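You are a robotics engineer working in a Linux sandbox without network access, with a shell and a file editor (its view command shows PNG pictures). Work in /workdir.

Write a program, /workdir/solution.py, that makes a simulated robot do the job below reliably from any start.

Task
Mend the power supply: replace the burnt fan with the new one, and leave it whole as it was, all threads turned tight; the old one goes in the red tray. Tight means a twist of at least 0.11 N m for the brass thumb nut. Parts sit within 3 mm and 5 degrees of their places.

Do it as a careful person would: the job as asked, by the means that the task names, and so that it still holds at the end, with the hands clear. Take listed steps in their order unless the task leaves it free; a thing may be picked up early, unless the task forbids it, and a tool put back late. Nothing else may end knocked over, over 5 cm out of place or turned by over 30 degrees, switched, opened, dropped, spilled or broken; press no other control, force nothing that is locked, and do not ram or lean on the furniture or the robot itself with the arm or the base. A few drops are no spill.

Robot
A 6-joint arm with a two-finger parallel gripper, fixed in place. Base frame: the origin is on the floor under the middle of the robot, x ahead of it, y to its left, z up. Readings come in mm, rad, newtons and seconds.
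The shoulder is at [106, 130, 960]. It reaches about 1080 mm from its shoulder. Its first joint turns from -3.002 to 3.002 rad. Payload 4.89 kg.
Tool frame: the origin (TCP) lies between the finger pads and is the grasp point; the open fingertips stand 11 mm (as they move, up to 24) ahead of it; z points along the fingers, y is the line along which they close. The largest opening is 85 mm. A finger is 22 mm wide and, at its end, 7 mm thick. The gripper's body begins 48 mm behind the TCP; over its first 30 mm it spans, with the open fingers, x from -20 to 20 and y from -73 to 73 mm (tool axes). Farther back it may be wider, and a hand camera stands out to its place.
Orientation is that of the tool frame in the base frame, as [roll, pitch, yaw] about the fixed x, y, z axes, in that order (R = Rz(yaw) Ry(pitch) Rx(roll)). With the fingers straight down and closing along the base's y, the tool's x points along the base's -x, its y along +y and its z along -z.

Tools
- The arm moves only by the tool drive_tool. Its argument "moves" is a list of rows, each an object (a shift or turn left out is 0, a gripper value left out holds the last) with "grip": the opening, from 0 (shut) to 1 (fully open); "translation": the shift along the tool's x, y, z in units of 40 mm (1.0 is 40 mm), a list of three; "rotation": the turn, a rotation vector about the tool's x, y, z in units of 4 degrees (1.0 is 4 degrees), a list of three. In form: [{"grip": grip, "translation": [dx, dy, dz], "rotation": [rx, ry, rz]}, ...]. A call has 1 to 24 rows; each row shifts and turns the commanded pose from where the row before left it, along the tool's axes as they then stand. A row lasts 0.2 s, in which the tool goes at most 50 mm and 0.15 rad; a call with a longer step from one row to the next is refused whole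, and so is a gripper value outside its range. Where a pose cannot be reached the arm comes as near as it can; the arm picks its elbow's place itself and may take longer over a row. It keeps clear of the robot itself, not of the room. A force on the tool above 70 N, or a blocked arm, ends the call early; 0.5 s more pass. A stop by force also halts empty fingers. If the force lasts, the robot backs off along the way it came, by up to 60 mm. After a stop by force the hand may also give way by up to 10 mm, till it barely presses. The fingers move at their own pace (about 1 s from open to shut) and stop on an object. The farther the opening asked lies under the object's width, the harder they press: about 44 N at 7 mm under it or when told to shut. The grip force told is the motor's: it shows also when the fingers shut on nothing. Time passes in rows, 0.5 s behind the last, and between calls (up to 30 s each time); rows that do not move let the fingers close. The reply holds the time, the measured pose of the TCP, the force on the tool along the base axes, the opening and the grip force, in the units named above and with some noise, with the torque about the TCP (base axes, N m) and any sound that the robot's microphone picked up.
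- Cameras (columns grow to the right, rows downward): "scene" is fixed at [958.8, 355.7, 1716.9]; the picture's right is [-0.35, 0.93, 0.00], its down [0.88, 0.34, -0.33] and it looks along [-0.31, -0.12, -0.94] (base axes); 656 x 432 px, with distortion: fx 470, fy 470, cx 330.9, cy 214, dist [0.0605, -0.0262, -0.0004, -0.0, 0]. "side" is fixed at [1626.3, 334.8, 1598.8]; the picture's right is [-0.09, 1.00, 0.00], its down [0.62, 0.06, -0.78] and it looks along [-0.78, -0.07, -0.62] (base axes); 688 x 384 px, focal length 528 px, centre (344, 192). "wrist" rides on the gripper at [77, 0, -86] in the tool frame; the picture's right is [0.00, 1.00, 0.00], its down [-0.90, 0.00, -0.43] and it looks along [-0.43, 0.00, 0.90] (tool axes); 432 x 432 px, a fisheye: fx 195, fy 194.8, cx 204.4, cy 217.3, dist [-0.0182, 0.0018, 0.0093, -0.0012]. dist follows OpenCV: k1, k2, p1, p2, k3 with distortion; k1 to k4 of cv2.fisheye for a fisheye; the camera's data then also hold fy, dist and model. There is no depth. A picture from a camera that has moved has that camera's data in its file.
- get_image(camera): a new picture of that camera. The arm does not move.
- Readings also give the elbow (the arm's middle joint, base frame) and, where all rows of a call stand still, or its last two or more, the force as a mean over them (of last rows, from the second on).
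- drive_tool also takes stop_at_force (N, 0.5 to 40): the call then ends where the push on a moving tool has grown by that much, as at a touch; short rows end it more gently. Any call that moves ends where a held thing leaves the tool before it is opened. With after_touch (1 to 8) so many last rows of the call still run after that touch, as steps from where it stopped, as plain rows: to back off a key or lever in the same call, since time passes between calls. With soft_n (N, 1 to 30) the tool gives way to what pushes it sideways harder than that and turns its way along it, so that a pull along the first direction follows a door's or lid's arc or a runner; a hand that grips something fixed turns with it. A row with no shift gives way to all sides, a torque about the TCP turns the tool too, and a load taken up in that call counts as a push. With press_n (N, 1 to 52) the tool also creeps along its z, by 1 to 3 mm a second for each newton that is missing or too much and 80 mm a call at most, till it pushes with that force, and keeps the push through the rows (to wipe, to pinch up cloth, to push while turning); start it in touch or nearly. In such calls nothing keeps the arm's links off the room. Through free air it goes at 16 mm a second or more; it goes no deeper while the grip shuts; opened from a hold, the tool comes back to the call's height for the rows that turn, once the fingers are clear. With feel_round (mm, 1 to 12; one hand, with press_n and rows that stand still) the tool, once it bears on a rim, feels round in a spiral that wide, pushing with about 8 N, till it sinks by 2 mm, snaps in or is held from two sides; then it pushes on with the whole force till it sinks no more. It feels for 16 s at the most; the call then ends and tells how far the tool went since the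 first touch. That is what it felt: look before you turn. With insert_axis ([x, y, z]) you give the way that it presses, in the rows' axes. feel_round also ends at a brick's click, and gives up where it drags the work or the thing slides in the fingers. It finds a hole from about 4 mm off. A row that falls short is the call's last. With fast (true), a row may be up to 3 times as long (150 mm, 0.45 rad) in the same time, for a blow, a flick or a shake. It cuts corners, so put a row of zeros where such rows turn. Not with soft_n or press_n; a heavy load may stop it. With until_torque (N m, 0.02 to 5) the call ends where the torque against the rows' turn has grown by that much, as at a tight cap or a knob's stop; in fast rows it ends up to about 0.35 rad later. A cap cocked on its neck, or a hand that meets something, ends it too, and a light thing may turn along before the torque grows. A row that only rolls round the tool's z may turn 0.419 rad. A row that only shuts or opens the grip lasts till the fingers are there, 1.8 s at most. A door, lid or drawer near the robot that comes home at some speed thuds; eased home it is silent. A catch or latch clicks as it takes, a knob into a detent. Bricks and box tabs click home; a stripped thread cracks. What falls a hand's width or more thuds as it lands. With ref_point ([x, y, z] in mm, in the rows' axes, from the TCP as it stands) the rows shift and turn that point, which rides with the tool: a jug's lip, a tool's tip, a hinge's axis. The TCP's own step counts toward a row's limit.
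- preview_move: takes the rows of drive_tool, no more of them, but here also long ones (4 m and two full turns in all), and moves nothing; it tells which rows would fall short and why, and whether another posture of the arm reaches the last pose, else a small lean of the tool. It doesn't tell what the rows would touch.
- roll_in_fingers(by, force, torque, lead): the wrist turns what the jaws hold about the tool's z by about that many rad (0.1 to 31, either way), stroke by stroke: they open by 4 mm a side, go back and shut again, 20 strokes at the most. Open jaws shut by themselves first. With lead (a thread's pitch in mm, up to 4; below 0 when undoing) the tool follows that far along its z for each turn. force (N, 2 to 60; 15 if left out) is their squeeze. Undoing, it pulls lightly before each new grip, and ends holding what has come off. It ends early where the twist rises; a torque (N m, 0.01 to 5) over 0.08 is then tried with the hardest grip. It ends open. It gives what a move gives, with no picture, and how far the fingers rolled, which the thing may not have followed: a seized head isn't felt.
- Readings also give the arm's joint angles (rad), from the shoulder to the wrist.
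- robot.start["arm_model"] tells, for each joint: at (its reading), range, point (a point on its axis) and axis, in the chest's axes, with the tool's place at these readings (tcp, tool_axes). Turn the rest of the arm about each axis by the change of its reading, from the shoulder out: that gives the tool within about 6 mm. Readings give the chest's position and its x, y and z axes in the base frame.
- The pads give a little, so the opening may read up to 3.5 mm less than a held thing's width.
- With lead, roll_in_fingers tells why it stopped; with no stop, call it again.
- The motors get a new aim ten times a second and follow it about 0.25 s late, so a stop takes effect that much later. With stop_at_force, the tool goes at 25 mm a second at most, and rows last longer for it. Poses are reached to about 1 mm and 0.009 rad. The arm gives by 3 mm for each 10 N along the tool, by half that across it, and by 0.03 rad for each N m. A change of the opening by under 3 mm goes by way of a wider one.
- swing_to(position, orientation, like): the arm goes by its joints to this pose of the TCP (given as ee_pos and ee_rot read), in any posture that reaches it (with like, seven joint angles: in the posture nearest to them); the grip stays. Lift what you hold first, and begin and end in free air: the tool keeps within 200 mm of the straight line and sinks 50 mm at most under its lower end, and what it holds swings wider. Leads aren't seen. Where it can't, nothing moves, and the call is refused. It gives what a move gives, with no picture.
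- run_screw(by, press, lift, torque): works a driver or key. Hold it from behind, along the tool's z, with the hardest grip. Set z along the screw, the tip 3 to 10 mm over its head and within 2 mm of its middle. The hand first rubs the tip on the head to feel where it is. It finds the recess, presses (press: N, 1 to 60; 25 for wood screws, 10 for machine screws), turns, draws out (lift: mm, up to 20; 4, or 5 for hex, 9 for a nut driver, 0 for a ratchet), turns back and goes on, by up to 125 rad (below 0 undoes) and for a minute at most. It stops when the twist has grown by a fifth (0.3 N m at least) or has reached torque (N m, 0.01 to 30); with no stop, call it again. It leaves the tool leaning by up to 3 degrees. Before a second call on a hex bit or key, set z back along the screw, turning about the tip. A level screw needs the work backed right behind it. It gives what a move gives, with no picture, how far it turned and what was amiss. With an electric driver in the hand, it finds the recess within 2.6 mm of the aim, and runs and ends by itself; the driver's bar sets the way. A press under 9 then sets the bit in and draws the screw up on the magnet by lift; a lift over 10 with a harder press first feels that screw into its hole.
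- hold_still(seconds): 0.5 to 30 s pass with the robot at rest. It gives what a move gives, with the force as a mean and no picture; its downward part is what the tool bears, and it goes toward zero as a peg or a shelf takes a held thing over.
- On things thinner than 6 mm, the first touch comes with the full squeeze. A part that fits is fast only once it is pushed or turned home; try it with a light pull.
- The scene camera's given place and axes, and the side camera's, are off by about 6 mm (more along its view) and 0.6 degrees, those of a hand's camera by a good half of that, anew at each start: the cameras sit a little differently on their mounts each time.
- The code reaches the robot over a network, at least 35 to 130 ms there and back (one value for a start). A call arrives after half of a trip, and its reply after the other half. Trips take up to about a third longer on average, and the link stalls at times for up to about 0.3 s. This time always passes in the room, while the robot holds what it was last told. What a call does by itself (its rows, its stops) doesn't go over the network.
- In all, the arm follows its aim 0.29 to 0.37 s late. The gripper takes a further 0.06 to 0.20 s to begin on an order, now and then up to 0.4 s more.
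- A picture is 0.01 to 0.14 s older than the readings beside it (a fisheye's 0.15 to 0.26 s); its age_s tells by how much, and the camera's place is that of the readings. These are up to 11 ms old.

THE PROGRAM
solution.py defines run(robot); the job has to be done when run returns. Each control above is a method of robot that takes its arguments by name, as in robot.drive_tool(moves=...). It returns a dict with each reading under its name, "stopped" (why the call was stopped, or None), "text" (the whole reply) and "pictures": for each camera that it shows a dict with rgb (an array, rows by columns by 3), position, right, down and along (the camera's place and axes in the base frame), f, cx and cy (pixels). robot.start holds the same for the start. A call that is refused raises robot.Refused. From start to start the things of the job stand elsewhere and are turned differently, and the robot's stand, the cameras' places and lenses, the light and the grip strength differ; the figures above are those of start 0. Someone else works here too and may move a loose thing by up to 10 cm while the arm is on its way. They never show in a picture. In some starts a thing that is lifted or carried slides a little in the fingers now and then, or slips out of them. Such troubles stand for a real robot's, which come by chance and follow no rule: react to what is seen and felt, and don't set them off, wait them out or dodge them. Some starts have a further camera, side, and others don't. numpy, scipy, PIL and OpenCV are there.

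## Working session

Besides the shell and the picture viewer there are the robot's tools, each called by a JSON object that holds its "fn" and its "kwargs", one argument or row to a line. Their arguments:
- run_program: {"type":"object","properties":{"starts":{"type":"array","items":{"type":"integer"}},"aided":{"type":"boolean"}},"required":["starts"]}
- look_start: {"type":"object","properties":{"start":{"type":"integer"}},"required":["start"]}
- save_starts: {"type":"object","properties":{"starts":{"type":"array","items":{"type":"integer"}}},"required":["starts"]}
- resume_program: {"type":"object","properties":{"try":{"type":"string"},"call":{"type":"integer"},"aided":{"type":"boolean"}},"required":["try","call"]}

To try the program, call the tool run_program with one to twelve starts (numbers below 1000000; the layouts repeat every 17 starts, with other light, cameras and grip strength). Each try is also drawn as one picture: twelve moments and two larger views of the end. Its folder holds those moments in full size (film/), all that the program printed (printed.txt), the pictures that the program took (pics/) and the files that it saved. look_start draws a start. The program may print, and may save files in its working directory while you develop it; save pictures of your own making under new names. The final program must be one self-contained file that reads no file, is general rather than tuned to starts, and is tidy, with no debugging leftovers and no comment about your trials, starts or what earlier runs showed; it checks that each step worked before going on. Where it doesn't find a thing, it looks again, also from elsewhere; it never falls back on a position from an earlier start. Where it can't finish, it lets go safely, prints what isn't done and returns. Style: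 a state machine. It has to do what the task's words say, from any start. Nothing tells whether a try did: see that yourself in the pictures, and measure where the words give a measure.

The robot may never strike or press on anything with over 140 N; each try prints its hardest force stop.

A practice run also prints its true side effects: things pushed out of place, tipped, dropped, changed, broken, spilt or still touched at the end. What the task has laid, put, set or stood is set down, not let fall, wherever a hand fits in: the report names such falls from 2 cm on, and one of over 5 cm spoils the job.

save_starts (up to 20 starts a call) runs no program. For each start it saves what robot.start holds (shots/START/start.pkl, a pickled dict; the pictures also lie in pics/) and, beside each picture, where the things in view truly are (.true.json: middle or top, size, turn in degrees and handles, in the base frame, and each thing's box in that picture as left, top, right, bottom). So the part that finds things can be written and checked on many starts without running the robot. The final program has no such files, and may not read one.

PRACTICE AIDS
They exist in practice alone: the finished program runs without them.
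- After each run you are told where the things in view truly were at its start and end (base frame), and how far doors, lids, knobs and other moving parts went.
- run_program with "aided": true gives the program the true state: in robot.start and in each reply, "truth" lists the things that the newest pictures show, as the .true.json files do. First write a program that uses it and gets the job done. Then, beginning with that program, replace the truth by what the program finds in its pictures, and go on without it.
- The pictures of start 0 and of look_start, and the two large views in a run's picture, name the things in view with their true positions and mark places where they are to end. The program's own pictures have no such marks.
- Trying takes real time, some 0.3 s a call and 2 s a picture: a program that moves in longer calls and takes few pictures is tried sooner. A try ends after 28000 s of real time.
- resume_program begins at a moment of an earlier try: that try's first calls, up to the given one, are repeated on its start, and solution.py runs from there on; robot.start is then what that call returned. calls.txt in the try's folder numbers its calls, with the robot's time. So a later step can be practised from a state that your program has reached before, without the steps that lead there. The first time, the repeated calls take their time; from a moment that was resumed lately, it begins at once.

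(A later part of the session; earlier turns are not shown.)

```bash
cd /workdir; cat dev/p1_head.py dev/p2_vision.py
```

```text
"""Replace the burnt fan of the power supply with the new one.

Lengths are in mm and angles in rad. The supply's frame has its origin in the middle of the fan
seat, on the lid, with x pointing away from the label and z up.
"""
from collections import Counter
from contextlib import suppress
from enum import Enum, auto
from itertools import product

import cv2
import numpy as np
from scipy.optimize import least_squares
from scipy.spatial.transform import Rotation

UP = np.array([0.0, 0.0, 1.0])
QUARTER = np.pi / 2


# ---------------------------------------------------------------- geometry

def wrap(angle, period=2 * np.pi):
    return (angle + period / 2) % period - period / 2


def gap(a, b):
    """The distance between two poses, seen from above."""
    return np.linalg.norm((a.p - b.p)[:2])


def turn(vector):
    return Rotation.from_rotvec(vector).as_matrix()


def turn_between(start, end):
    """The rotation vector, in the axes of start, that leads to end."""
    return Rotation.from_matrix(start.T @ end).as_rotvec()


class Pose:
    """A place p with axes R."""

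    def __init__(self, p, R):
        self.p, self.R = np.array(p, float), R

    @staticmethod
    def level(p, yaw):
        return Pose(p, turn(yaw * UP))

    @staticmethod
    def downward(p, yaw, lean=0.0):
        """The tool with its fingers down and its camera towards yaw; lean tips the camera down."""
        return Pose(p, turn(yaw * UP) @ np.diag([1.0, -1.0, -1.0]) @ turn([0.0, -lean, 0.0]))

    @property
    def yaw(self):
        return np.arctan2(self.R[1, 0], self.R[0, 0])

    @property
    def tilt(self):
        return np.arccos(np.clip(self.R[2, 2], -1, 1))

    def at(self, points):
        return np.asarray(points, float) @ self.R.T + self.p

    def local(self, points):
        return (np.asarray(points, float) - self.p) @ self.R

    def inverse(self):
        return Pose(-self.R.T @ self.p, self.R.T)

    def raised(self, height):
        return Pose(self.p + height * UP, self.R)

    def nudged(self, step):
        """Shifted by step[:3] and turned by step[3:], both in its own axes."""
        return Pose(self.at(step[:3]), self.R @ turn(step[3:]))

    def pitched(self, angle, depth):
        """Turned about its own y, through the point that lies depth under it."""
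        R = self.R @ turn([0.0, angle, 0.0])
        return Pose(self.p + depth * (R[:, 2] - self.R[:, 2]), R)

    def facing(self, yaw, period=QUARTER):
        """Of the poses that a square part looks alike in, the one turned nearest to yaw."""
        return Pose(self.p, self.R @ turn(np.round(wrap(yaw - self.yaw) / period) * period * UP))

    def __matmul__(self, other):
        return Pose(self.at(other.p), self.R @ other.R)


# ---------------------------------------------------------------- pictures

RED, GREY, REDNESS = (1.0, 0.0, 0.0), (0.3, 0.4, 0.3), (1.0, -1.0, 0.0)
BLUENESS, YELLOWNESS, BROWNNESS = (-0.4, 0.0, 1.0), (1.0, 0.0, -0.7), (1.0, 0.0, -0.5)
YAW_STEP = 0.06


def given_camera(picture):
    axes = np.array([picture["right"], picture["down"], picture["along"]]).T
    return Pose(picture["position"], Rotation.from_matrix(axes).as_matrix())


class View:
    """A picture with the pose of its camera and, for the hand camera, that of the tool."""

    def __init__(self, picture, camera, tool=None):
        self.data, self.camera, self.tool = picture, camera, tool
        self.rgb = picture["rgb"].astype(np.float32)

    def pixels(self, points):
        x, y, z = np.moveaxis(self.camera.local(points), -1, 0)
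        k = self.data.get("dist", np.zeros(5))
        if self.data.get("model") == "fisheye":
            radius = np.hypot(x, y) + 1e-9
            angle = np.arctan2(radius, z)
            gain = angle * np.polyval([k[3], k[2], k[1], k[0], 1.0], angle ** 2) / radius
            x, y, seen = x * gain, y * gain, angle < 1.05
        else:
            x, y, ahead = x / np.maximum(z, 1.0), y / np.maximum(z, 1.0), z > 1.0
            r2 = x * x + y * y
            gain = np.polyval([k[4], k[1], k[0], 1.0], r2)
            x, y = (x * gain + 2 * k[2] * x * y + k[3] * (r2 + 2 * x * x),
                    y * gain + 2 * k[3] * x * y + k[2] * (r2 + 2 * y * y))
            seen = ahead & (r2 < 1.5)
        f = self.data["f"]
        column, row = f * x + self.data["cx"], self.data.get("fy", f) * y + self.data["cy"]
        return np.where(seen, column, -9).astype(np.float32), np.where(seen, row, -9).astype(np.float32)

    def colours(self, points):
        """The colours at a two-dimensional array of points; black outside the picture."""
        return cv2.remap(self.rgb, *self.pixels(points), cv2.INTER_CUBIC)

    def plan(self, pose, reach, cell):
        """A top view of a pose's x-y plane."""
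        steps = np.arange(-round(reach / cell), round(reach / cell) + 1) * cell
        x, y = np.meshgrid(steps, steps)
        return self.colours(pose.at(np.dstack([x, y, np.zeros_like(x)])))

    def tint(self, pose, reach):
        """The ratio of blue to red round a pose."""
        red, _, blue = self.plan(pose, reach, 1.0).mean(axis=(0, 1))
        return blue / (red + 1.0)


class Outline:
    """The edges of a flat face: points, normals towards the brighter side, and their groups.

    It looks alike after a turn by period, is searched for in cells of that size, its edges are
    traced within reach, and a match has to score least.
    """

    def __init__(self, channel, period, least, cell=1.0, reach=1.6):
        self.channel, self.period, self.least, self.cell, self.reach = np.float32(channel), period, least, cell, reach
        self.points, self.normals, self.groups = np.zeros((0, 3)), np.zeros((0, 3)), np.zeros(0, int)

    def add(self, points, normals, group, z=0.0):
        self.points = np.vstack([self.points, np.c_[points, np.full(len(points), z)]])
        self.normals = np.vstack([self.normals, np.c_[normals, np.zeros(len(points))]])
        self.groups = np.r_[self.groups, np.full(len(points), group)]
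        return self

    def circle(self, radius, sign, count, group, middles=((0, 0),), z=0.0, off_axes=0.0):
        angles = (np.arange(count) + 0.5) * 2 * np.pi / count
        outward = np.c_[np.cos(angles), np.sin(angles)]
        outward = outward[np.abs(radius * outward).min(axis=1) >= off_axes]
        for middle in middles:
            self.add(middle + radius * outward, sign * outward, group, z)
        return self

    def box(self, half_x, half_y, count, group):
        along = np.linspace(-0.8, 0.8, count)[:, None]
        for normal in AXES:
            self.add((normal + along * normal[::-1]) * (half_x, half_y), np.tile(-normal, (count, 1)), group)
        return self


def guard_outline():
    outline = Outline(BLUENESS, QUARTER, 0.42).circle(2.4, 1, 16, 0, CORNERS).box(25, 25, 14, 1)
    for axis in AXES:
        for side in (axis[::-1], -axis[::-1]):
            outline.add(np.outer([9.2, 14.8, 20.0, 20.8], axis) + 1.5 * side, np.tile(-side, (4, 1)), 2)
    for group, (radius, sign) in enumerate([(7.8, -1), (10.7, 1), (13.4, -1), (16.2, 1), (18.8, -1), (22.1, 1)], 3):
        outline.circle(radius, sign, 4 * round(0.6 * radius), group, off_axes=2.5)
    return outline


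AXES = np.array([(1, 0), (0, 1), (-1, 0), (0, -1)])
CORNERS = np.array([(20.0, 20.0), (-20.0, 20.0), (-20.0, -20.0), (20.0, -20.0)])
VENT_HOLES = [(4.81 * i, 4.81 * j) for i in range(-4, 5) for j in range(-4, 5) if i * i + j * j <= 17]

GUARD_FACE = guard_outline()
NEW_FAN_FACE = (Outline(RED, QUARTER, 0.4).circle(2.4, 1, 24, 0, CORNERS)
                .circle(8.8, 1, 40, 1, z=-1.4).circle(10.9, -1, 24, 2, z=-1.4))
NEW_FAN_SHAPE = Outline(RED, QUARTER, 0.66, cell=2.0).box(25, 25, 10, 0).circle(8.5, 1, 30, 1)
OLD_FAN_FACE = (Outline(BROWNNESS, QUARTER, 0.38).circle(2.4, 1, 12, 0, CORNERS)
                .circle(8.8, 1, 24, 1, z=-1.4).circle(22.3, 1, 60, 2))
NUT_FACE = Outline(YELLOWNESS, YAW_STEP, 0.55, reach=1.4).circle(2.0, 1, 24, 0).circle(7.5, -1, 40, 1)
VENT_FACE = Outline(GREY, QUARTER, 0.4, reach=1.1).circle(1.4, 1, 8, 0, VENT_HOLES)
LID_EDGE = Outline(GREY, np.pi, 0.55, cell=3.0, reach=3.5).box(73.9, 49.3, 30, 0)
TRAY_RIM = Outline(REDNESS, np.pi, 0.5, cell=3.0, reach=4.0).box(50, 55, 30, 0)


def search(view, outline, guess, reach, count=1, any_yaw=True):
    """The scores and poses, in the plane of a guess and within reach of it, that match the outline best."""
    cell = outline.cell
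    size, half = int(np.ceil(np.linalg.norm(outline.points, axis=1).max() / cell)) + 1, round(reach / cell)
    image = cv2.GaussianBlur(view.plan(guess, (half + size) * cell, cell) @ outline.channel, (0, 0), 0.6)
    slopes = np.dstack([cv2.Sobel(image, cv2.CV_32F, *order) / 8 for order in ((1, 0), (0, 1))])
    slopes /= np.linalg.norm(slopes, axis=2, keepdims=True) + 2.0
    turns = round(outline.period / YAW_STEP) if any_yaw else 1
    yaws = (np.arange(turns) - turns // 2) * outline.period / turns
    scores = []
    for yaw in yaws:
        R = turn(yaw * UP)
        cells = np.round(outline.points @ R.T / cell).astype(int) + size
        template = np.zeros((2 * size + 1, 2 * size + 1, 2), np.float32)
        np.add.at(template, (cells[:, 1], cells[:, 0]), (outline.normals @ R.T)[:, :2])
        scores.append(cv2.matchTemplate(slopes, template, cv2.TM_CCORR) / len(cells))
    best, best_yaw = np.max(scores, axis=0), yaws[np.argmax(scores, axis=0)]
    best[np.hypot(*np.ogrid[-half:half + 1, -half:half + 1]) > half + 0.5] = -1.0
    found = []
    for _ in range(count):
        row, column = np.unravel_index(best.argmax(), best.shape)
        place = (column - half) * cell, (row - half) * cell, 0.0
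        found.append((best[row, column], guess @ Pose.level(place, best_yaw[row, column])))
        cv2.circle(best, (int(column), int(row)), size, -1.0, -1)
    return found


def best_first(found):
    return sorted(found, key=lambda hit: -hit[0])


def trace(view, pose, outline, reach):
    """Rays (camera axes) to the edges found beside the outline's points, and how clear they are."""
    offsets = np.linspace(-reach, reach, 25)
    lines = outline.points[:, None] + offsets[:, None] * outline.normals[:, None]
    half = 0.2 * outline.reach * outline.normals[:, None]
    rise = (view.colours(pose.at(lines + half)) - view.colours(pose.at(lines - half))) @ outline.channel
    peak = rise.argmax(axis=1)
    inside = (peak > 0) & (peak < len(offsets) - 1)
    peak = np.clip(peak, 1, len(offsets) - 2)
    before, top, after = (rise[np.arange(len(peak)), peak + k] for k in (-1, 0, 1))
    shift = np.clip(0.5 * (after - before) / np.maximum(2 * top - before - after, 1e-3), -1, 1)
    offset = offsets[peak] + shift * (offsets[1] - offsets[0])
    rays = view.camera.local(pose.at(outline.points + offset[:, None] * outline.normals))
    return rays, inside * np.clip((top - 1.5) / 4.0, 0, 1)


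def misfit(camera, pose, outline, rays, clarity):
    """How far the rays miss the outline. Blur widens a group's edges alike, so that is left out."""
    eye, directions = pose.local(camera.p), rays @ camera.R.T @ pose.R
    hits = eye - directions * ((eye[2] - outline.points[:, 2:]) / directions[:, 2:])
    errors = np.sum((hits - outline.points) * outline.normals, axis=1)
    weights = clarity * np.exp(-(errors / 0.8) ** 2) + 1e-9
    swell = np.bincount(outline.groups, errors * weights) / (np.bincount(outline.groups, weights) + 1e-9)
    return errors - np.clip(swell, -0.5, 0.5)[outline.groups]


# What a fit may change: shifts along x, y, z are 0, 1, 2 and turns about them 3, 4, 5.
LEVEL, LEVEL_ANY_HEIGHT, HEIGHT, IN_FINGERS = [0, 1, 5], [0, 1, 2, 5], [2], [0, 1, 2, 4, 5]


def fit(view, pose, outline, freedoms=LEVEL):
    """Refines a pose on the picture's edges. Gives it with the share of the outline that was seen."""
    spread = np.eye(6)[freedoms] * (1, 1, 1, 0.03, 0.03, 0.03)
    for reach in (1.3, 1.0, 0.7, 0.6):
        rays, clarity = trace(view, pose, outline, reach * outline.reach)

        def errors(step):
            missed = misfit(view.camera, pose.nudged(step @ spread), outline, rays, clarity)
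            return np.r_[clarity * missed, 0.05 * step]

        solved = least_squares(errors, np.zeros(len(spread)), loss="cauchy", f_scale=0.2 * reach * outline.reach)
        pose = pose.nudged(solved.x @ spread)
    close = np.abs(misfit(view.camera, pose, outline, rays, clarity)) < 0.25 * outline.reach
    return pose, float(np.mean(close & (clarity > 0.3)))


def match(view, outline, guesses, reach, freedoms=LEVEL, any_yaw=True, accept=lambda pose: True):
    """The pose of the outline within reach of one of the guesses, or None."""
    found = [hit for guess in guesses for hit in search(view, outline, guess, reach, 2, any_yaw)]
    for score, pose in best_first(found):
        if score > outline.least and accept(pose):
            pose, share = fit(view, pose, outline, freedoms)
            return pose if share > 0.3 else None
    return None


def calibrate(views, poses, outline, mount):
    """The hand camera's pose on the tool, from several views of one level face that stands still.

    Gives it with the face's pose and the typical miss.
    """
    traces = [trace(view, pose, outline, 0.6 * outline.reach) for view, pose in zip(views, poses)]
    weights = [clarity for _, clarity in traces]

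    def unpack(unknowns):
        return (mount.nudged(unknowns[:6] * (1, 1, 1, 0.002, 0.002, 0.002)),
                Pose.level(poses[0].p + unknowns[6:9], poses[0].yaw + 0.03 * unknowns[9]))

    def misses(unknowns):
        camera, face = unpack(unknowns)
        return [misfit(view.tool @ camera, face, outline, *traced) for view, traced in zip(views, traces)]

    def errors(unknowns):
        return np.concatenate([w * m for w, m in zip(weights, misses(unknowns))] + [0.3 * unknowns[:6]])

    unknowns = np.zeros(10)
    for _ in range(4):
        unknowns = least_squares(errors, unknowns).x
        weights = [clarity / np.hypot(1, m / 0.3) for (_, clarity), m in zip(traces, misses(unknowns))]
    return (*unpack(unknowns), float(np.median(np.abs(np.concatenate(misses(unknowns))))))
```

```bash
cd /workdir; cat dev/p3_arm.py dev/p4_bench.py
```

```text
# ---------------------------------------------------------------- the arm

WRIST_HEIGHT = 242.0    # from the TCP back to the wrist's axes
BUMP = 8.0              # N; more than this on a free way means that something was met


class Setback(Exception):
    """A step did not work; it may be tried again after a new look."""


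class Slipped(Setback):
    """What was held has left the fingers."""


def finger_reach(opening):
    """How far the fingertips stand ahead of the TCP at this opening."""
    return np.interp(opening, (0, 24, 38, 50, 60, 72, 85), (24.1, 23.9, 22.7, 20.8, 18.9, 15.6, 11.0))


class Arm:
    """The robot's controls in terms of poses in the base frame."""

    def __init__(self, robot):
        self.robot, self.reading = robot, robot.start
        self.model = robot.start["arm_model"]
        self.chest = Pose(robot.start["chest position"], np.array(robot.start["chest axes"]).T)
        self.mount = self.tool.inverse() @ given_camera(robot.start["pictures"]["wrist"])
        self.calibrated = False

    @property
    def tool(self):
        return Pose(self.reading["ee_pos"], Rotation.from_euler("xyz", self.reading["ee_rot"]).as_matrix())

    @property
    def width(self):
        return self.reading["width"]

    @property
    def roll(self):
        return self.reading["joint angles"][-1]

    def call(self, control, **arguments):
        """Runs a control and gives why it stopped early, or an empty string."""
        try:
            self.reading = getattr(self.robot, control)(**arguments)
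        except self.robot.Refused as refusal:
            raise Setback(f"{control} was refused: {refusal}") from refusal
        stopped = self.reading["stopped"] or ""
        if "left the tool" in stopped:
            raise Slipped("the part slipped out of the fingers")
        if "passed its limit" in stopped or "blocked" in stopped:
            raise Setback("the arm met something")
        return stopped

    def drive(self, rows, **options):
        for first in range(0, len(rows), 24):
            stopped = self.call("drive_tool", moves=rows[first:first + 24], **options)
            if stopped:
                return stopped
        return ""

    @staticmethod
    def row(shift=np.zeros(3), rotation=np.zeros(3)):
        return {"translation": (np.asarray(shift) / 40).tolist(), "rotation": (np.degrees(rotation) / 4).tolist()}

    def forward(self, angles):
        pose = Pose(self.model["tcp"], np.array(self.model["tool_axes"]).T)
        for angle, zero, point, axis in reversed(list(zip(angles, *(self.model[k] for k in ("at", "point", "axis"))))):
            R = turn((angle - zero) * np.array(axis))
            pose = Pose(R @ (pose.p - point) + point, R @ pose.R)
        return self.chest @ pose

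    def reaches(self, target):
        """Whether the arm gets there with its elbow still a little bent and its wrist within range."""
        angles = np.array(self.model["at"])
        swing = wrap(self.bearing(target.p) - self.bearing(self.forward(angles).p))
        angles[0] += swing
        angles[-1] = wrap(angles[-1] + swing - target.yaw + self.forward(self.model["at"]).yaw)
        low, high = (np.array(self.model["range"]) + (0.12, -0.12)).T
        low[3] += 0.12
        moving = high > low

        def errors(values):
            angles[moving] = values
            pose = self.forward(angles)
            return np.r_[pose.p - target.p, 300 * turn_between(pose.R, target.R)]

        start = np.clip(angles, low + 0.01, high - 0.01)[moving]
        return least_squares(errors, start, bounds=(low[moving], high[moving]), max_nfev=40).cost < 0.5

    def within_reach(self, target):
        """The target, leaned outward as far as the arm needs to get there."""
        bearing = self.bearing(target.p)
        for lean in np.arange(0, 0.65, 0.05):
            leaned = Pose(target.p, turn(lean * np.array([np.sin(bearing), -np.cos(bearing), 0])) @ target.R)
            if self.reaches(leaned):
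                return leaned
        raise Setback("the place is out of reach")

    def can_reach(self, point):
        return 350 < np.linalg.norm((point - self.chest.at(self.model["point"][0]))[:2]) < 1030

    def bearing(self, point):
        """The direction from the arm's first axis to a point."""
        x, y, _ = point - self.chest.at(self.model["point"][0])
        return np.arctan2(y, x)

    def move(self, target, stride=25.0, **options):
        """Goes straight to target, stride mm a row, rolling the way that the wrist's range allows."""
        start = self.tool
        roll = self.roll + wrap(self.bearing(target.p) - self.bearing(start.p))
        swing = roll - wrap(roll - target.yaw + start.yaw)
        lean = turn_between(start.R, turn(-swing * UP) @ target.R)
        count = int(np.ceil(max(np.linalg.norm(target.p - start.p) / stride,
                                np.hypot(swing, np.linalg.norm(lean)) / 0.13, 1)))
        path = [Pose(start.p + share * (target.p - start.p), turn(share * swing * UP) @ start.R @ turn(share * lean))
                for share in np.linspace(0, 1, count + 1)]
        return self.drive([self.row(a.local(b.p), turn_between(a.R, b.R)) for a, b in zip(path, path[1:])], **options)

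    def approach(self, target, stride=5.0):
        """Goes slowly to target, where nothing should be in the way."""
        if self.move(target, stride, stop_at_force=BUMP):
            raise Setback("something was in the way")

    def shift(self, step, stride, **options):
        """Shifts the commanded pose by a step in base axes, so that its small offsets are kept."""
        count = max(1, int(np.ceil(np.linalg.norm(step) / stride)))
        return self.drive([self.row(step @ self.tool.R / count)] * count, **options)

    def twist(self, angle):
        """Turns the hand about its own axis; above 0 is the way that tightens."""
        count = int(np.ceil(abs(angle) / 0.25))
        self.drive([self.row(rotation=angle / count * UP) for _ in range(count)])

    def wind_back(self, angle):
        """Turns the hand back, if need be, so that the wrist has room for a twist by angle."""
        self.twist(min(0.0, self.model["range"][-1][1] - 0.2 - angle - self.roll))

    def lower(self, depth, stride=1.0, force=3.0):
        """Sinks by depth at the most, and tells whether something was touched on the way."""
        return bool(self.shift(-depth * UP, stride, stop_at_force=force))

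    def bear(self, force, give):
        """Creeps down till the hand presses with that force; for a force below 0, up till it pulls.

        Tells whether it came to that before the hand had gone by give.
        """
        start, step = self.tool.p[2], 0.0
        for _ in range(24):
            self.drive([self.row(step * UP)] + [self.row()] * 3)
            if self.reading["mean force"][2] / force > 1:
                return True
            if abs(self.tool.p[2] - start) > give:
                break
            step = 0.8 * np.sign(force)
        return False

    def settle(self, target, point, within=0.3):
        """Brings a point of the tool frame exactly under or over its place at target.

        The big joints move in coarse steps, so the last millimetre is made by leaning the wrist.
        """
        for attempt in range(14):
            if np.linalg.norm(self.reading["ft_force"]) > BUMP:
                raise Setback("the hand bears on something")
            tool = self.tool
            miss, twist = target.at(point) - tool.at(point), turn_between(tool.R, target.R)
            aside = np.linalg.norm(miss[:2])
            if aside > 1.3 or abs(miss[2]) > 1.2 or np.linalg.norm(twist[:2]) > 0.016:
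                self.drive([self.row(0.8 * (target.p - tool.p) @ tool.R, 0.8 * twist)])
            elif aside > within + 0.02 * attempt or abs(twist[2]) > 0.005:
                x, y, _ = 0.8 * miss @ tool.R
                lever = WRIST_HEIGHT + point[2]
                rotation = np.array([-y / lever, x / lever, 0.7 * twist[2]])
                self.drive([self.row(np.cross(rotation, WRIST_HEIGHT * UP), rotation)])
            else:
                return

    def grip(self, opening):
        self.drive([{"grip": min(opening / 85, 1.0)}])

    def look(self):
        self.drive([self.row()])
        tool = self.tool
        return View(self.robot.get_image(camera="wrist")["pictures"]["wrist"], tool @ self.mount, tool)

    def overview(self):
        picture = self.robot.get_image(camera="scene")["pictures"]["scene"]
        return View(picture, given_camera(picture))


# ---------------------------------------------------------------- the things on the bench

BENCH_GUESS = 750.0     # for the first look only; the height is measured from then on
STUD_HEIGHT = 35.0      # over the lid
CLEAR_HEIGHT = 80.0     # of the TCP over the lid, where the hand and what it holds pass over everything
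FAR_LOOK = 150.0        # of the TCP over the lid, for a look round
SEAT_ON_LID = Pose.level((34.5, 0.0, 0.0), 0.0)


class Thing:
    """Something to be found: its size, its top's outline from near and from afar, and that top's pose."""

    def __init__(self, name, size, face, shape=None):
        self.name, self.face, self.shape = name, face, shape or face
        self.length, self.width, self.height = size
        self.top = None
        self.known = False      # whether it lies at top, or was only last seen there


class Part(Thing):
    """A thing of the supply: its range of tints, how deep it is gripped, where its top belongs and may wait."""

    def __init__(self, name, size, face, tints, bite, home=None, spot=None, shape=None):
        super().__init__(name, size, face, shape)
        self.tints, self.bite, self.home, self.spot = tints, bite, home, spot
        self.is_nut = face is NUT_FACE

    @property
    def on_edge(self):
        return abs(self.top.tilt - QUARTER) < 0.1

    @property
    def lowest(self):
        """The height of its lowest corner."""
        corners = product((-self.width / 2, self.width / 2), (-self.width / 2, self.width / 2), (0, -self.height))
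        return self.top.at(list(corners))[:, 2].min()


def inside(box, points):
    """How far points lie inside the ground plan of a box; below 0 outside."""
    top, half_x, half_y = box
    return np.min((half_x, half_y) - np.abs(top.local(points)[..., :2]), axis=-1)


class Bench:
    """Where the things are, and the ways to find them."""

    def __init__(self, arm):
        self.arm, self.vantage = arm, arm.tool
        self.supply = Thing("power supply", (150, 100, 48), LID_EDGE)
        self.tray = Thing("red tray", (100, 110, 22), TRAY_RIM)
        self.old_fan = Part("burnt fan", (50, 50, 20), OLD_FAN_FACE, (0, 1.3), 15, (0, 0, 20))
        self.new_fan = Part("new fan", (50, 50, 20), NEW_FAN_FACE, (1.3, np.inf), 15, (0, 0, 20), (-85, 0, 28), NEW_FAN_SHAPE)
        self.guard = Part("fan guard", (50, 50, 8), GUARD_FACE, (0, np.inf), 6.5, (0, 0, 28), (-83, 0, 8))
        self.nuts = [Part(f"{name} thumb nut", (15, 15, 12), NUT_FACE, (0, 0.75), 8.5) for name in ("outer", "inner")]
        self.parts = [self.old_fan, self.new_fan, self.guard, *self.nuts]
        self.stack = [self.old_fan, self.guard, *self.nuts]     # what is on the studs, from the lid up

    @property
    def seat(self):
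        return self.supply.top @ SEAT_ON_LID

    @property
    def level(self):
        return self.supply.top.p[2] - self.supply.height if self.supply.top else BENCH_GUESS

    def over_lid(self, height):
        return self.level + self.supply.height + height

    def on_supply(self, point):
        """The pose, square to the supply, at a point of the supply's frame."""
        return self.seat @ Pose.level(point, 0.0)

    def is_over(self, thing, point, margin=0.0):
        return thing.known and inside((thing.top, thing.length / 2, thing.width / 2), point) > -margin

    def boxes(self, but):
        """What stands on the bench, as the poses and half sizes of upright boxes' tops."""
        boxes = [(thing.top, thing.length / 2, thing.width / 2)
                 for thing in (self.supply, *self.parts) if thing.known and thing is not but]
        boxes += [(self.on_supply((*nut.home[:2], STUD_HEIGHT)), 2, 2) for nut in self.nuts
                  if nut.home and but not in self.stack]
        if self.tray.known:
            for x, y in AXES:
                wall = self.tray.top @ Pose.level((47 * x, 52 * y, 0), 0.0)
                boxes.append((wall, 3 if x else 50, 3 if y else 55))
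        return boxes

    def room(self, points, part):
        """How far points keep from what stands beside a part, up to 3 mm; 0 if they touch what it lies on."""
        rooms = [3.0 * (points[:, 2].min() > self.level + 0.5)]
        for box in self.boxes(part):
            room = np.maximum(-inside(box, points), points[:, 2] - box[0].p[2]).min()
            rooms.append(room if box[0].p[2] > part.lowest + 1 else 3.0 * (room > 0.5))
        return min(rooms)

    def note(self, thing, top):
        """Records where a thing lies. What lies on the supply goes along with it."""
        if thing is self.supply:
            for part in self.parts:
                if part.known and self.is_over(thing, part.top.p):
                    part.top = top @ thing.top.inverse() @ part.top
        thing.top, thing.known = top, True

    # ---- moving about

    def rise(self):
        height = self.over_lid(CLEAR_HEIGHT) - self.arm.tool.p[2]
        if height > 2 and self.arm.shift(height * UP, 5, stop_at_force=BUMP):
            raise Setback("the hand was held back on its way up")

    def travel(self, target):
        """Goes up, across and gently down to target."""
        self.rise()
        height = max(self.over_lid(CLEAR_HEIGHT), target.p[2], min(self.arm.tool.p[2], self.over_lid(FAR_LOOK)))
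        self.arm.move(self.arm.within_reach(Pose((*target.p[:2], height), target.R)))
        if height > target.p[2] + 2:
            self.arm.approach(target)

    def good_yaw(self, point):
        """The hand's yaw for work at a point: with the camera towards the label, or towards the robot."""
        return np.pi + (self.seat.yaw if self.is_over(self.supply, point) else self.arm.bearing(point))

    def look_down(self, point, height=CLEAR_HEIGHT, aside=0.0):
        """Looks at a point from straight above if the arm reaches so far; what is held does not hide it then."""
        arm = self.arm
        yaw = arm.bearing(point) + np.pi + aside if aside else self.good_yaw(point)
        tool_above = Pose.downward((*point[:2], self.over_lid(height)), yaw)
        camera_above = tool_above @ Pose.level((-arm.mount.p[0], 0, 0), 0.0)
        self.travel(camera_above if arm.reaches(camera_above) else arm.within_reach(tool_above))
        return arm.look()

    def overview(self, aside=0.0):
        """The scene camera's view, with the arm out of the way, and the point in its middle."""
        swung = Pose.level((0, 0, 0), aside / 3) @ self.vantage
        if np.linalg.norm(swung.p - self.arm.tool.p) > 10:
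            self.travel(swung)
        view = self.arm.overview()
        along = view.camera.R[:, 2]
        return view, view.camera.p + along * (self.level - view.camera.p[2]) / along[2]

    # ---- finding

    def supports(self, thing):
        """The boxes that a thing may have come to lie on."""
        bench = (Pose.level((0, 0, self.level), 0.0), np.inf, np.inf)
        return [bench] + [box for box in self.boxes(thing) if thing in self.parts and min(box[1:]) > 20]

    def may_be(self, view, thing, top):
        """Whether a match has the thing's tint, and is not in line with another part of its kind."""
        if thing not in self.parts:
            return True
        ray = top.p - view.camera.p
        for other in self.parts:
            if other is not thing and other.known and other.is_nut == thing.is_nut:
                if np.linalg.norm(top.p + ray * (other.top.p[2] - top.p[2]) / ray[2] - other.top.p) < 9:
                    return False
        return thing.tints[0] < view.tint(top, 4) < thing.tints[1]

    def sightings(self, thing, view, middle, reach=700):
        """The poses in a wide view at which a thing may lie, the likeliest first."""
        found, supports = [], self.supports(thing)
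        for support in supports:
            height = support[0].p[2]
            guess = Pose.level((*middle[:2], height + thing.height), thing.top.yaw if thing.top else 0.0)
            for score, top in search(view, thing.shape, guess, reach, 4):
                under = max(box[0].p[2] for box in supports if inside(box, top.p) > 0)
                if score > thing.shape.least and under == height and self.may_be(view, thing, top):
                    found.append((score, top))
        return [top for _, top in best_first(found) if self.arm.can_reach(top.p)][:2]

    def guesses(self, thing, aside):
        """Where it is known to lie, then what is seen round there, then round what the scene camera shows."""
        def seen_round(rough):
            return self.sightings(thing, self.look_down(rough.p, FAR_LOOK, aside), rough.p, 200)

        if thing.known:
            yield thing.top
        if thing.top:
            yield from seen_round(thing.top)
        for top in self.sightings(thing, *self.overview(aside)):
            yield from seen_round(top)

    def find(self, thing):
        """Looks at a thing from above, and for it if it is not there. Gives the view that showed it."""
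        for aside in (0.0, 1.2, -1.2):
            for guess in self.guesses(thing, aside):
                view = self.look_down(guess.p, FAR_LOOK if thing is self.supply else CLEAR_HEIGHT, aside)
                if self.recognise(view, thing, guess, 30):
                    return view
        raise Setback(f"the {thing.name} was not found")

    def recognise(self, view, thing, guess, reach):
        freedoms = LEVEL if self.arm.calibrated else LEVEL_ANY_HEIGHT
        top = match(view, thing.face, [guess], reach, freedoms, accept=lambda pose: self.may_be(view, thing, pose))
        if top:
            self.note(thing, top)
        return bool(top)

    def locate_seat(self):
        """Measures the seat by what lies on it. Gives the view, or None if that is not as it should be."""
        squares = [part for part in self.stack if not part.is_nut]
        face, height = (squares[-1].face, squares[-1].home[2]) if squares else (VENT_FACE, 0.0)
        for attempt, aside in enumerate((0.0, 0.0, 1.0, -1.0)):
            if attempt == 1:
                self.find(self.supply)
            view = self.look_down(self.seat.p, aside=aside)
            top = match(view, face, [self.seat.raised(height)], 40)
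            if top and gap(top, self.seat) < 13 and abs(wrap(top.yaw - self.seat.yaw)) < 0.15:
                self.note(self.supply, top.raised(-height) @ SEAT_ON_LID.inverse())
                return view
        return None

    def locate_stack(self):
        if not self.locate_seat():
            raise Setback("the fan seat does not look as it should")
        for part in self.stack:
            self.note(part, self.on_supply(part.home))
```

```bash
cd /workdir; cat dev/p5_hand.py
```

```text
# ---------------------------------------------------------------- handling the parts

SPARE_OPENING = 12.0    # how much wider than a part the fingers open
STROKE = 1.25           # how far a nut is turned in one grip, at its start and at its end
MOST_LEAN = 0.83        # of the hand when it takes a part or stands it down

# Angles about the closing line between the hand and a part; 0 is square on its top.
PITCHES = [0.0] + [sign * np.radians(angle) for angle in (9, 18, 27, 36, 45, 135, 150, 165, 180) for sign in (1, -1)]


def hand_points(opening):
    """Points of the tool frame on the outside of the fingers, their links and the camera."""
    points = [(77 + x, y, -86 + z) for x in (-20, 20) for y in (-20, 20) for z in (-20, 20)]
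    for back, thickness, half_width in ((0, 7, 11), (12, 8, 11), (25, 9, 11), (40, 18, 14), (55, 31, 20)):
        points += [(x, side * (opening / 2 + y), finger_reach(opening) - back) for side in (1, -1)
                   for x in np.linspace(-half_width, half_width, 7) for y in (-SPARE_OPENING / 2, 0, thickness)]
    return np.array(points)


def grasp_on(part, side, pitch, offset):
    """The tool's pose on a part with the camera to one of its sides, and the fingers as deep as its bite."""
    over_middle = np.sign(np.cos(pitch)) * (part.height / 2 - part.bite + 11 * abs(np.sin(pitch)))
    tips = Pose.downward((offset, 0, over_middle - part.height / 2), 0.0, pitch)
    return part.top @ Pose.level((0, 0, 0), side) @ tips @ Pose.level((0, 0, -finger_reach(part.width)), 0.0)


class Hand:
    """Takes, carries and fits one part at a time."""

    def __init__(self, arm, bench):
        self.arm, self.bench = arm, bench
        self.part = None    # what is held
        self.hold = None    # its top in the tool frame
        self.misses = Counter()     # the ways of grasping that were tried in vain

    @property
    def foot(self):
        return self.hold.at((0, 0, -self.part.height))

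    @property
    def pitch(self):
        return np.arctan2(-self.hold.R[0, 2], -self.hold.R[2, 2])

    def foot_height(self):
        return self.arm.tool.at(self.foot)[2] - self.bench.over_lid(0.0)

    def is_askew(self):
        """Whether the part is held so that it cannot be fitted."""
        return abs(self.pitch) > 0.1 or abs(self.hold.p[0]) > (1.2 if self.part.is_nut else 12)

    def plan_grasp(self, part):
        """The grasp that leaves the hand room, is square and well centred, and needs little roll of the wrist."""
        arm, bench = self.arm, self.bench
        liked, points, options = bench.good_yaw(part.top.p), hand_points(part.width + SPARE_OPENING), []
        sides = np.arange(24) * np.pi / 12 if part.is_nut else np.arange(4) * QUARTER
        for side, pitch, offset in product(sides, PITCHES, (0, 3, -3, 6, -6)):
            grasp = grasp_on(part, side, pitch, offset)
            if np.pi - grasp.tilt < MOST_LEAN:
                room = bench.room(grasp.at(points), part)
                worth = 4 * room - abs(offset) - abs(wrap(grasp.yaw - liked)) - 40 * abs(pitch)
                if room > 0:
                    options.append((worth - 6 * self.misses[side, pitch], grasp, (side, pitch)))
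        for _, grasp, way in best_first(options):
            if arm.reaches(grasp) and arm.reaches(grasp.raised(bench.over_lid(CLEAR_HEIGHT) - grasp.p[2])):
                self.misses[way] += 1
                return grasp
        raise Setback(f"the hand cannot get at the {part.name}")

    def grasp(self, part):
        """Looks where a part lies and shuts the fingers on it."""
        arm, bench = self.arm, self.bench
        if part in bench.stack:
            bench.locate_stack()
        elif not (part.known and part.on_edge):
            bench.find(part)
        part.known = False
        grasp = self.plan_grasp(part)
        arm.grip(part.width + SPARE_OPENING)
        bench.travel(grasp.raised(3))
        arm.move(grasp)
        arm.settle(grasp, 15 * UP, 0.3 if part.is_nut else 0.8)
        arm.grip(0)
        if abs(arm.width - part.width) > 2.5:
            arm.grip(part.width + SPARE_OPENING)
            raise Setback(f"the fingers did not get the {part.name}")
        self.misses.clear()
        x, _, z = part.top.R[:, 2] @ grasp.R
        self.part = part
        self.hold = Pose.downward(arm.tool.local(part.top.p) * (1, 0, 1), 0.0).pitched(np.arctan2(x, -z), 0)

    def forget(self):
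        """Records that the fingers are empty."""
        if self.part:
            self.part.top = Pose.level((self.arm.tool @ self.hold).p, self.arm.tool.yaw)
        self.part = None

    def check(self):
        """Checks that the part is still held, and notes it if it has slid. Gives the view."""
        part, view = self.part, self.arm.look()
        if self.arm.width < part.width - 4:
            raise Slipped(f"the {part.name} is no longer in the fingers")
        reach, freedoms, blur = (0, HEIGHT, 2.0) if part.is_nut else (12, IN_FINGERS, 1.0)
        guesses = [(view.tool @ self.hold).raised(height) for height in np.arange(-part.bite, 6)]
        top = abs(self.pitch) < 0.3 and match(view, part.face, guesses, reach, freedoms, any_yaw=False)
        if top and np.linalg.norm(view.tool.local(top.p) - self.hold.p) > blur:
            self.hold = view.tool.inverse() @ top
        return view

    def lift(self):
        self.bench.rise()
        self.check()

    def tool_for(self, top):
        """The tool's pose that brings the part's top there, with the camera on that pose's -x side."""
        return top @ Pose.level((0, 0, 0), np.pi) @ self.hold.inverse()

    def stance(self, top):
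        """The pose that the part can be stood down in, at the place of an upright one with its top there.

        A part that is held from behind is stood on its edge or on its back, to be taken anew.
        """
        part = self.part
        quarters = np.sign(self.pitch) * np.ceil((abs(self.pitch) - MOST_LEAN) / QUARTER)
        return top.pitched(quarters * QUARTER, part.height / 2).raised(quarters % 2 * (part.width - part.height) / 2)

    def carry_over(self, top):
        """Carries the part over the place where its top is to be. Gives the view from there."""
        target = self.tool_for(top)
        target.p[2] = self.bench.over_lid(CLEAR_HEIGHT)
        self.bench.travel(self.arm.within_reach(target))
        return self.check()

    def set_down(self, top):
        """Stands the part, which is over that place, with its top there."""
        arm, part, square = self.arm, self.part, self.tool_for(top)
        target = arm.within_reach(square)
        target.p += top.p - target.at(self.hold.p)
        dip = 0.7 * part.width * np.linalg.norm(turn_between(square.R, target.R))
        arm.approach(target.raised(7 + dip))
        if not arm.lower(18 + dip):
            raise Setback(f"the {part.name} found nothing to stand on")
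        self.release(top)

    def release(self, top):
        part = self.part
        self.arm.grip(part.width + SPARE_OPENING - 3)
        self.part = None
        self.bench.note(part, top)
        self.bench.rise()

    def put_over_studs(self):
        """Lowers the part, which is over its home, till the studs are in its holes."""
        arm, part = self.arm, self.part
        home = self.bench.on_supply(part.home)
        target = self.tool_for(home.raised(STUD_HEIGHT + 2.5 + part.height - part.home[2]))
        arm.approach(target)
        arm.settle(target, self.foot)
        goes_on = self.catches_thread if part.is_nut else self.slides_on
        if not goes_on():
            arm.bear(2, 5)
            arm.drive([arm.row()] * 24, press_n=8, feel_round=3)
            if not goes_on():
                raise Setback(f"the {part.name} did not go on")

    def slides_on(self):
        """Lowers a fan or the guard, and tells whether it sinks past the tops of the studs."""
        self.arm.bear(6, self.foot_height() - STUD_HEIGHT + 5)
        return self.foot_height() < STUD_HEIGHT - 4

    def catches_thread(self):
        """Presses a nut on its stud, gives it a first turn, and tells whether it then stands a light pull."""
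        arm = self.arm
        if not arm.bear(3, 9):
            return False
        arm.wind_back(STROKE)
        arm.twist(STROKE)
        return arm.bear(-2, 1.8)

    def push_home(self):
        """Slides the part down the studs and lets go."""
        arm, part = self.arm, self.part

        def rest():
            return self.foot_height() + part.height - part.home[2]

        for force in (6, 12):
            arm.lower(rest() - 1, 1.5, force)
            if arm.bear(force, 6) and rest() < 1.5:
                break
        else:
            self.check()
            if rest() > 2.5:
                raise Setback(f"the {part.name} did not come home")
        self.release(self.bench.on_supply(part.home))

    def open_round(self, nut, lift):
        """Opens the fingers round a nut that stands lift over its home, with their tips clear of the guard."""
        arm = self.arm
        if arm.width < nut.width + 5:
            arm.grip(nut.width + 9)
        height = self.bench.over_lid(nut.home[2] + lift) + finger_reach(nut.width) - nut.bite + 1
        arm.shift((height - arm.tool.p[2]) * UP, 2.0)

    def try_nut(self, nut, aim):
        """Turns the nut between the open fingers on in small steps, up to a twist. Gives the twist it bore.

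        The hand bears down meanwhile, so that the light supply does not turn along.
        """
        arm, twists = self.arm, [0.0] * 3
        arm.wind_back(STROKE)
        arm.grip(0)
        if arm.width > nut.width - 3:
            arm.shift(-3 * UP, 1.0)
            while np.mean(twists[-3:]) < aim and len(twists) < 25:
                arm.twist(0.05)
                twists.append(arm.reading["wrist_torque"][2])
            arm.shift(3 * UP, 1.0)
        arm.grip(nut.width + SPARE_OPENING)
        twist = np.mean(twists[-3:])
        return twist if twist >= aim else np.mean(twists[-8:])
```

```bash
cd /workdir; cat dev/p6_job.py
```

```text
# ---------------------------------------------------------------- the job

PITCH = 0.7
THREAD_TURNS = 6.0                      # from where a nut catches to where it is down
SNUG, TWIST_AIM, TIGHT = 0.12, 0.17, 0.135   # N m: for running down, for the last turn, and the least that passes
TRIES = 10                              # for each state and part

# For the calibration: the hand's yaw from the robot's side, its lean, and its shift along y.
CALIBRATION_VIEWS = [(1.4, 0.0, 0), (1.4, 0.3, 25), (0.0, -0.2, -25), (0.0, 0.3, 0), (-1.4, 0.25, 25), (-1.4, 0.0, -20)]


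class State(Enum):
    SURVEY = auto()
    CALIBRATE = auto()
    CHOOSE = auto()
    UNSCREW = auto()
    PARK = auto()
    DISCARD = auto()
    FIT = auto()
    TIGHTEN = auto()
    INSPECT = auto()
    RECOVER = auto()
    REGRIP = auto()
    GIVE_UP = auto()
    DONE = auto()


class Job:
    """The state machine. Each state is a method that gives the next one, and may be entered anew."""

    def __init__(self, robot):
        self.arm = Arm(robot)
        self.bench = Bench(self.arm)
        self.hand = Hand(self.arm, self.bench)
        self.goal = [self.bench.new_fan, self.bench.guard, *self.bench.nuts]
        self.part = None            # the one being worked on
        self.parked = set()
        self.discarded = False
        self.turns = dict.fromkeys(self.bench.nuts, THREAD_TURNS)   # how far each nut is on
        self.twists = {}            # what the tight nuts have borne
        self.setbacks = Counter()

    def run(self):
        state = State.SURVEY
        while state is not State.DONE:
            try:
                state = getattr(self, state.name.lower())()
            except (Setback, ValueError) as setback:
                state = self.after(state, setback)

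    def after(self, state, setback, then=State.RECOVER):
        """Counts a setback and gives the next state."""
        print(f"{state.name}: {setback}")
        if isinstance(setback, Slipped):
            self.hand.forget()
        if state is State.GIVE_UP:
            return State.DONE
        self.setbacks[state, self.part] += 1
        return then if self.setbacks[state, self.part] < TRIES else State.GIVE_UP

    def survey(self):
        """Finds the supply, which end of it has the blue guard, and roughly the other things."""
        bench = self.bench
        view, middle = bench.overview()
        for thing in (bench.supply, bench.new_fan, bench.tray):
            for top in bench.sightings(thing, view, middle)[:1]:
                bench.note(thing, top)
        view = bench.find(bench.supply)
        ends = [bench.supply.top, bench.supply.top @ Pose.level((0, 0, 0), np.pi)]
        tints = [view.tint((end @ SEAT_ON_LID).raised(bench.guard.home[2]), 20) for end in ends]
        if max(tints) < 1.25 * min(tints):
            raise Setback("no fan guard was seen on the supply")
        bench.note(bench.supply, ends[np.argmax(tints)])
        return State.CALIBRATE

    def calibrate(self):
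        """Measures how the hand camera sits, the supply's height, and which corners have the studs."""
        arm, bench = self.arm, self.bench
        guard, views, poses = bench.on_supply(bench.guard.home), [], []
        for aside, lean, shift in CALIBRATION_VIEWS:
            target = Pose.downward(guard.p, arm.bearing(guard.p) + np.pi + aside, lean)
            arm.move(arm.within_reach(target @ Pose.level((0, shift, -60), 0.0)))
            view = arm.look()
            pose = match(view, GUARD_FACE, [guard.raised(height) for height in range(-15, 16, 3)], 20, LEVEL_ANY_HEIGHT)
            if pose:
                views.append(view)
                poses.append(pose)
        if len(views) < len(CALIBRATION_VIEWS) - 1:
            raise Setback("the fan guard was seen too seldom")
        mount, guard, miss = calibrate(views, poses, GUARD_FACE, arm.mount)
        if miss > 0.42:
            raise Setback("the views of the fan guard do not agree")
        arm.mount = mount
        bench.note(bench.supply, guard.raised(-bench.guard.home[2]) @ SEAT_ON_LID.inverse())
        for thing in (bench.new_fan, bench.tray):
            if thing.top:
                thing.top.p[2] = bench.level + thing.height
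        view = bench.look_down(bench.seat.p)
        scores = [search(view, NUT_FACE, bench.on_supply((*corner, 40)), 2)[0][0] for corner in CORNERS]
        side = 1 if scores[0] + scores[2] > scores[1] + scores[3] else -1
        for nut, end in zip(bench.nuts, (1, -1)):
            nut.home, nut.spot = (20 * end, 20 * end * side, 40), (-44, 22 * end * side, 12)
        arm.calibrated = True
        return State.CHOOSE

    def choose(self):
        """Takes the supply apart from the top down, then builds it up again."""
        bench, steps = self.bench, []
        if not self.arm.calibrated:
            return State.SURVEY
        for part in reversed(self.goal[1:]):
            if part not in self.parked:
                steps.append((State.UNSCREW if part.is_nut and part in bench.stack else State.PARK, part))
        if not self.discarded:
            steps.append((State.DISCARD, bench.old_fan))
        for part in self.goal:
            if part not in bench.stack:
                steps.append((State.FIT, part))
            elif part.is_nut and part not in self.twists:
                steps.append((State.TIGHTEN, part))
        state, self.part = steps[0] if steps else (State.INSPECT, None)
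        return state

    # ---- taking apart

    def unscrew(self):
        """Undoes a nut; ends with it in the fingers."""
        nut = self.part
        self.hand.grasp(nut)
        self.hand.forget()
        stopped = self.roll_nut(-3.0, force=45) or self.run_nut(-1)
        if "come off" not in stopped:
            raise Setback(f"the {nut.name} did not come off")
        self.bench.stack.remove(nut)
        self.hand.part = nut
        self.hand.lift()
        return State.CHOOSE

    def follow_nut(self):
        """Sets the open fingers to the height that the nut has on its thread."""
        self.hand.open_round(self.part, PITCH * np.clip(THREAD_TURNS - self.turns[self.part], 0, THREAD_TURNS))

    def roll_nut(self, by, **options):
        """Rolls the nut between the fingers along its thread. Gives why that stopped early."""
        bench, nut = self.bench, self.part
        self.follow_nut()
        stopped = self.arm.call("roll_in_fingers", by=by, lead=PITCH * np.sign(by), **options)
        self.turns[nut] += self.arm.reading["fingers rolled"] / (2 * np.pi)
        if "nothing" in stopped:
            bench.stack.remove(nut)
            bench.find(nut)
            if gap(nut.top, bench.on_supply(nut.home)) < 5:
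                bench.stack.append(nut)
            raise Setback(f"the fingers lost the {nut.name}")
        return stopped

    def run_nut(self, way, **options):
        """Rolls the nut down (1) or up (-1) till that stops. Gives why."""
        for _ in range(4):
            stopped = self.roll_nut(31.0 * way, **options)
            if stopped:
                return stopped
        raise Setback(f"the {self.part.name} turns without end")

    def take(self, part):
        """Gets a part into the fingers and lifts it clear."""
        if self.hand.part is not part:
            self.hand.grasp(part)
            if part in self.bench.stack:
                self.bench.stack.remove(part)
            self.hand.lift()

    def put_aside(self):
        """Stands the held part on its spot on the lid."""
        hand = self.hand
        top = hand.stance(self.bench.on_supply(hand.part.spot))
        hand.carry_over(top)
        hand.set_down(top)

    def park(self):
        """Stands a nut or the guard on the lid, to wait there."""
        bench, part = self.bench, self.part
        self.take(part)
        if abs(self.hand.pitch) > MOST_LEAN:
            return self.after(State.PARK, f"the {part.name} lay on its back", State.REGRIP)
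        self.put_aside()
        bench.find(part)
        if gap(part.top, bench.on_supply(part.spot)) > 5 or part.top.tilt > 0.1:
            raise Setback(f"the {part.name} does not stand where it was put")
        self.parked.add(part)
        return State.CHOOSE

    def discard(self):
        """Lays the burnt fan in the red tray."""
        bench, hand = self.bench, self.hand
        bench.find(bench.tray)
        self.take(bench.old_fan)
        if not bench.recognise(hand.carry_over(self.place_in_tray()), bench.tray, bench.tray.top, 110):
            raise Setback("the red tray has been moved")
        if gap(self.arm.tool, bench.tray.top) > 10:
            hand.carry_over(self.place_in_tray())
        hand.set_down(self.place_in_tray())
        self.check_tray()
        return State.CHOOSE

    def place_in_tray(self):
        tray = self.bench.tray.top
        return tray.raised(2.0).facing(self.arm.bearing(tray.p))

    def check_tray(self):
        bench = self.bench
        view = bench.find(bench.tray)
        self.discarded = bench.old_fan.known = bench.recognise(view, bench.old_fan, self.place_in_tray(), 25)
        if not self.discarded:
            raise Setback("the burnt fan is not in the red tray")

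    # ---- building up

    def fit(self):
        """Puts the new fan, the guard or a nut on the studs."""
        hand, bench, part = self.hand, self.bench, self.part
        bench.locate_stack()
        self.take(part)
        if hand.is_askew():
            return self.after(State.FIT, f"the {part.name} is held askew", State.REGRIP)
        hand.carry_over(bench.on_supply(part.home))
        hand.put_over_studs()
        if part.is_nut:
            bench.stack.append(part)
            self.turns[part] = STROKE / (2 * np.pi)
            return State.TIGHTEN
        hand.push_home()
        bench.stack.append(part)
        if not bench.locate_seat():
            bench.stack.remove(part)
            raise Setback(f"the {part.name} does not sit on its place")
        return State.CHOOSE

    def tighten(self):
        """Runs a nut down and tries it with the hardest grip."""
        nut = self.part
        if self.hand.part is not nut:
            self.hand.grasp(nut)
        self.hand.forget()
        self.run_nut(1, torque=SNUG)
        self.follow_nut()
        twist = self.hand.try_nut(nut, TWIST_AIM)
        self.bench.locate_stack()
        if twist < TIGHT:
            raise Setback(f"the {nut.name} bore only {twist:.2f} N m")
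        if self.turns[nut] < THREAD_TURNS - 0.5:
            return self.after(State.TIGHTEN, f"the {nut.name} jammed before it was down", State.UNSCREW)
        self.twists[nut] = twist
        return State.CHOOSE

    def inspect(self):
        """Looks over the finished work, and takes the hand away."""
        self.check_tray()
        self.bench.locate_stack()
        self.withdraw()
        print("Done; the nuts bore " + " and ".join(f"{twist:.2f}" for twist in self.twists.values()) + " N m.")
        return State.DONE

    # ---- after a setback

    def withdraw(self):
        self.bench.rise()
        self.arm.shift((FAR_LOOK - CLEAR_HEIGHT) * UP, 20)

    def recover(self):
        """Gets the hand clear. What is held stays in it, but a part that would not go on is taken anew at times."""
        if not self.hand.part:
            self.arm.grip(max(self.arm.width, 15 + SPARE_OPENING))
            self.bench.rise()
            return State.CHOOSE
        self.hand.lift()
        if self.hand.part.spot:
            self.bench.locate_stack()
        return State.REGRIP if self.setbacks[State.FIT, self.part] % 3 == 2 else State.CHOOSE

    def regrip(self):
        """Puts down what is held, so that it is taken anew."""
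        self.put_aside()
        return State.CHOOSE

    def give_up(self):
        """Says what is not done, sets down what is held, and takes the hand away."""
        bench, hand = self.bench, self.hand
        missing = [] if self.discarded else ["the burnt fan is not in the red tray"]
        missing += [f"the {part.name} is not fitted" for part in self.goal if part not in bench.stack]
        missing += [f"the {nut.name} is not known to be tight" for nut in bench.nuts if nut not in self.twists]
        print("Not done: " + "; ".join(missing or ["the last check"]) + ".")
        if hand.part and hand.part.spot:
            with suppress(Setback):
                self.put_aside()
        if hand.part:
            self.arm.lower(self.arm.tool.p[2] - bench.level, 2.0)
        self.arm.grip(max(self.arm.width, hand.part.width if hand.part else 15) + SPARE_OPENING)
        self.withdraw()
        return State.DONE


def run(robot):
    Job(robot).run()
```

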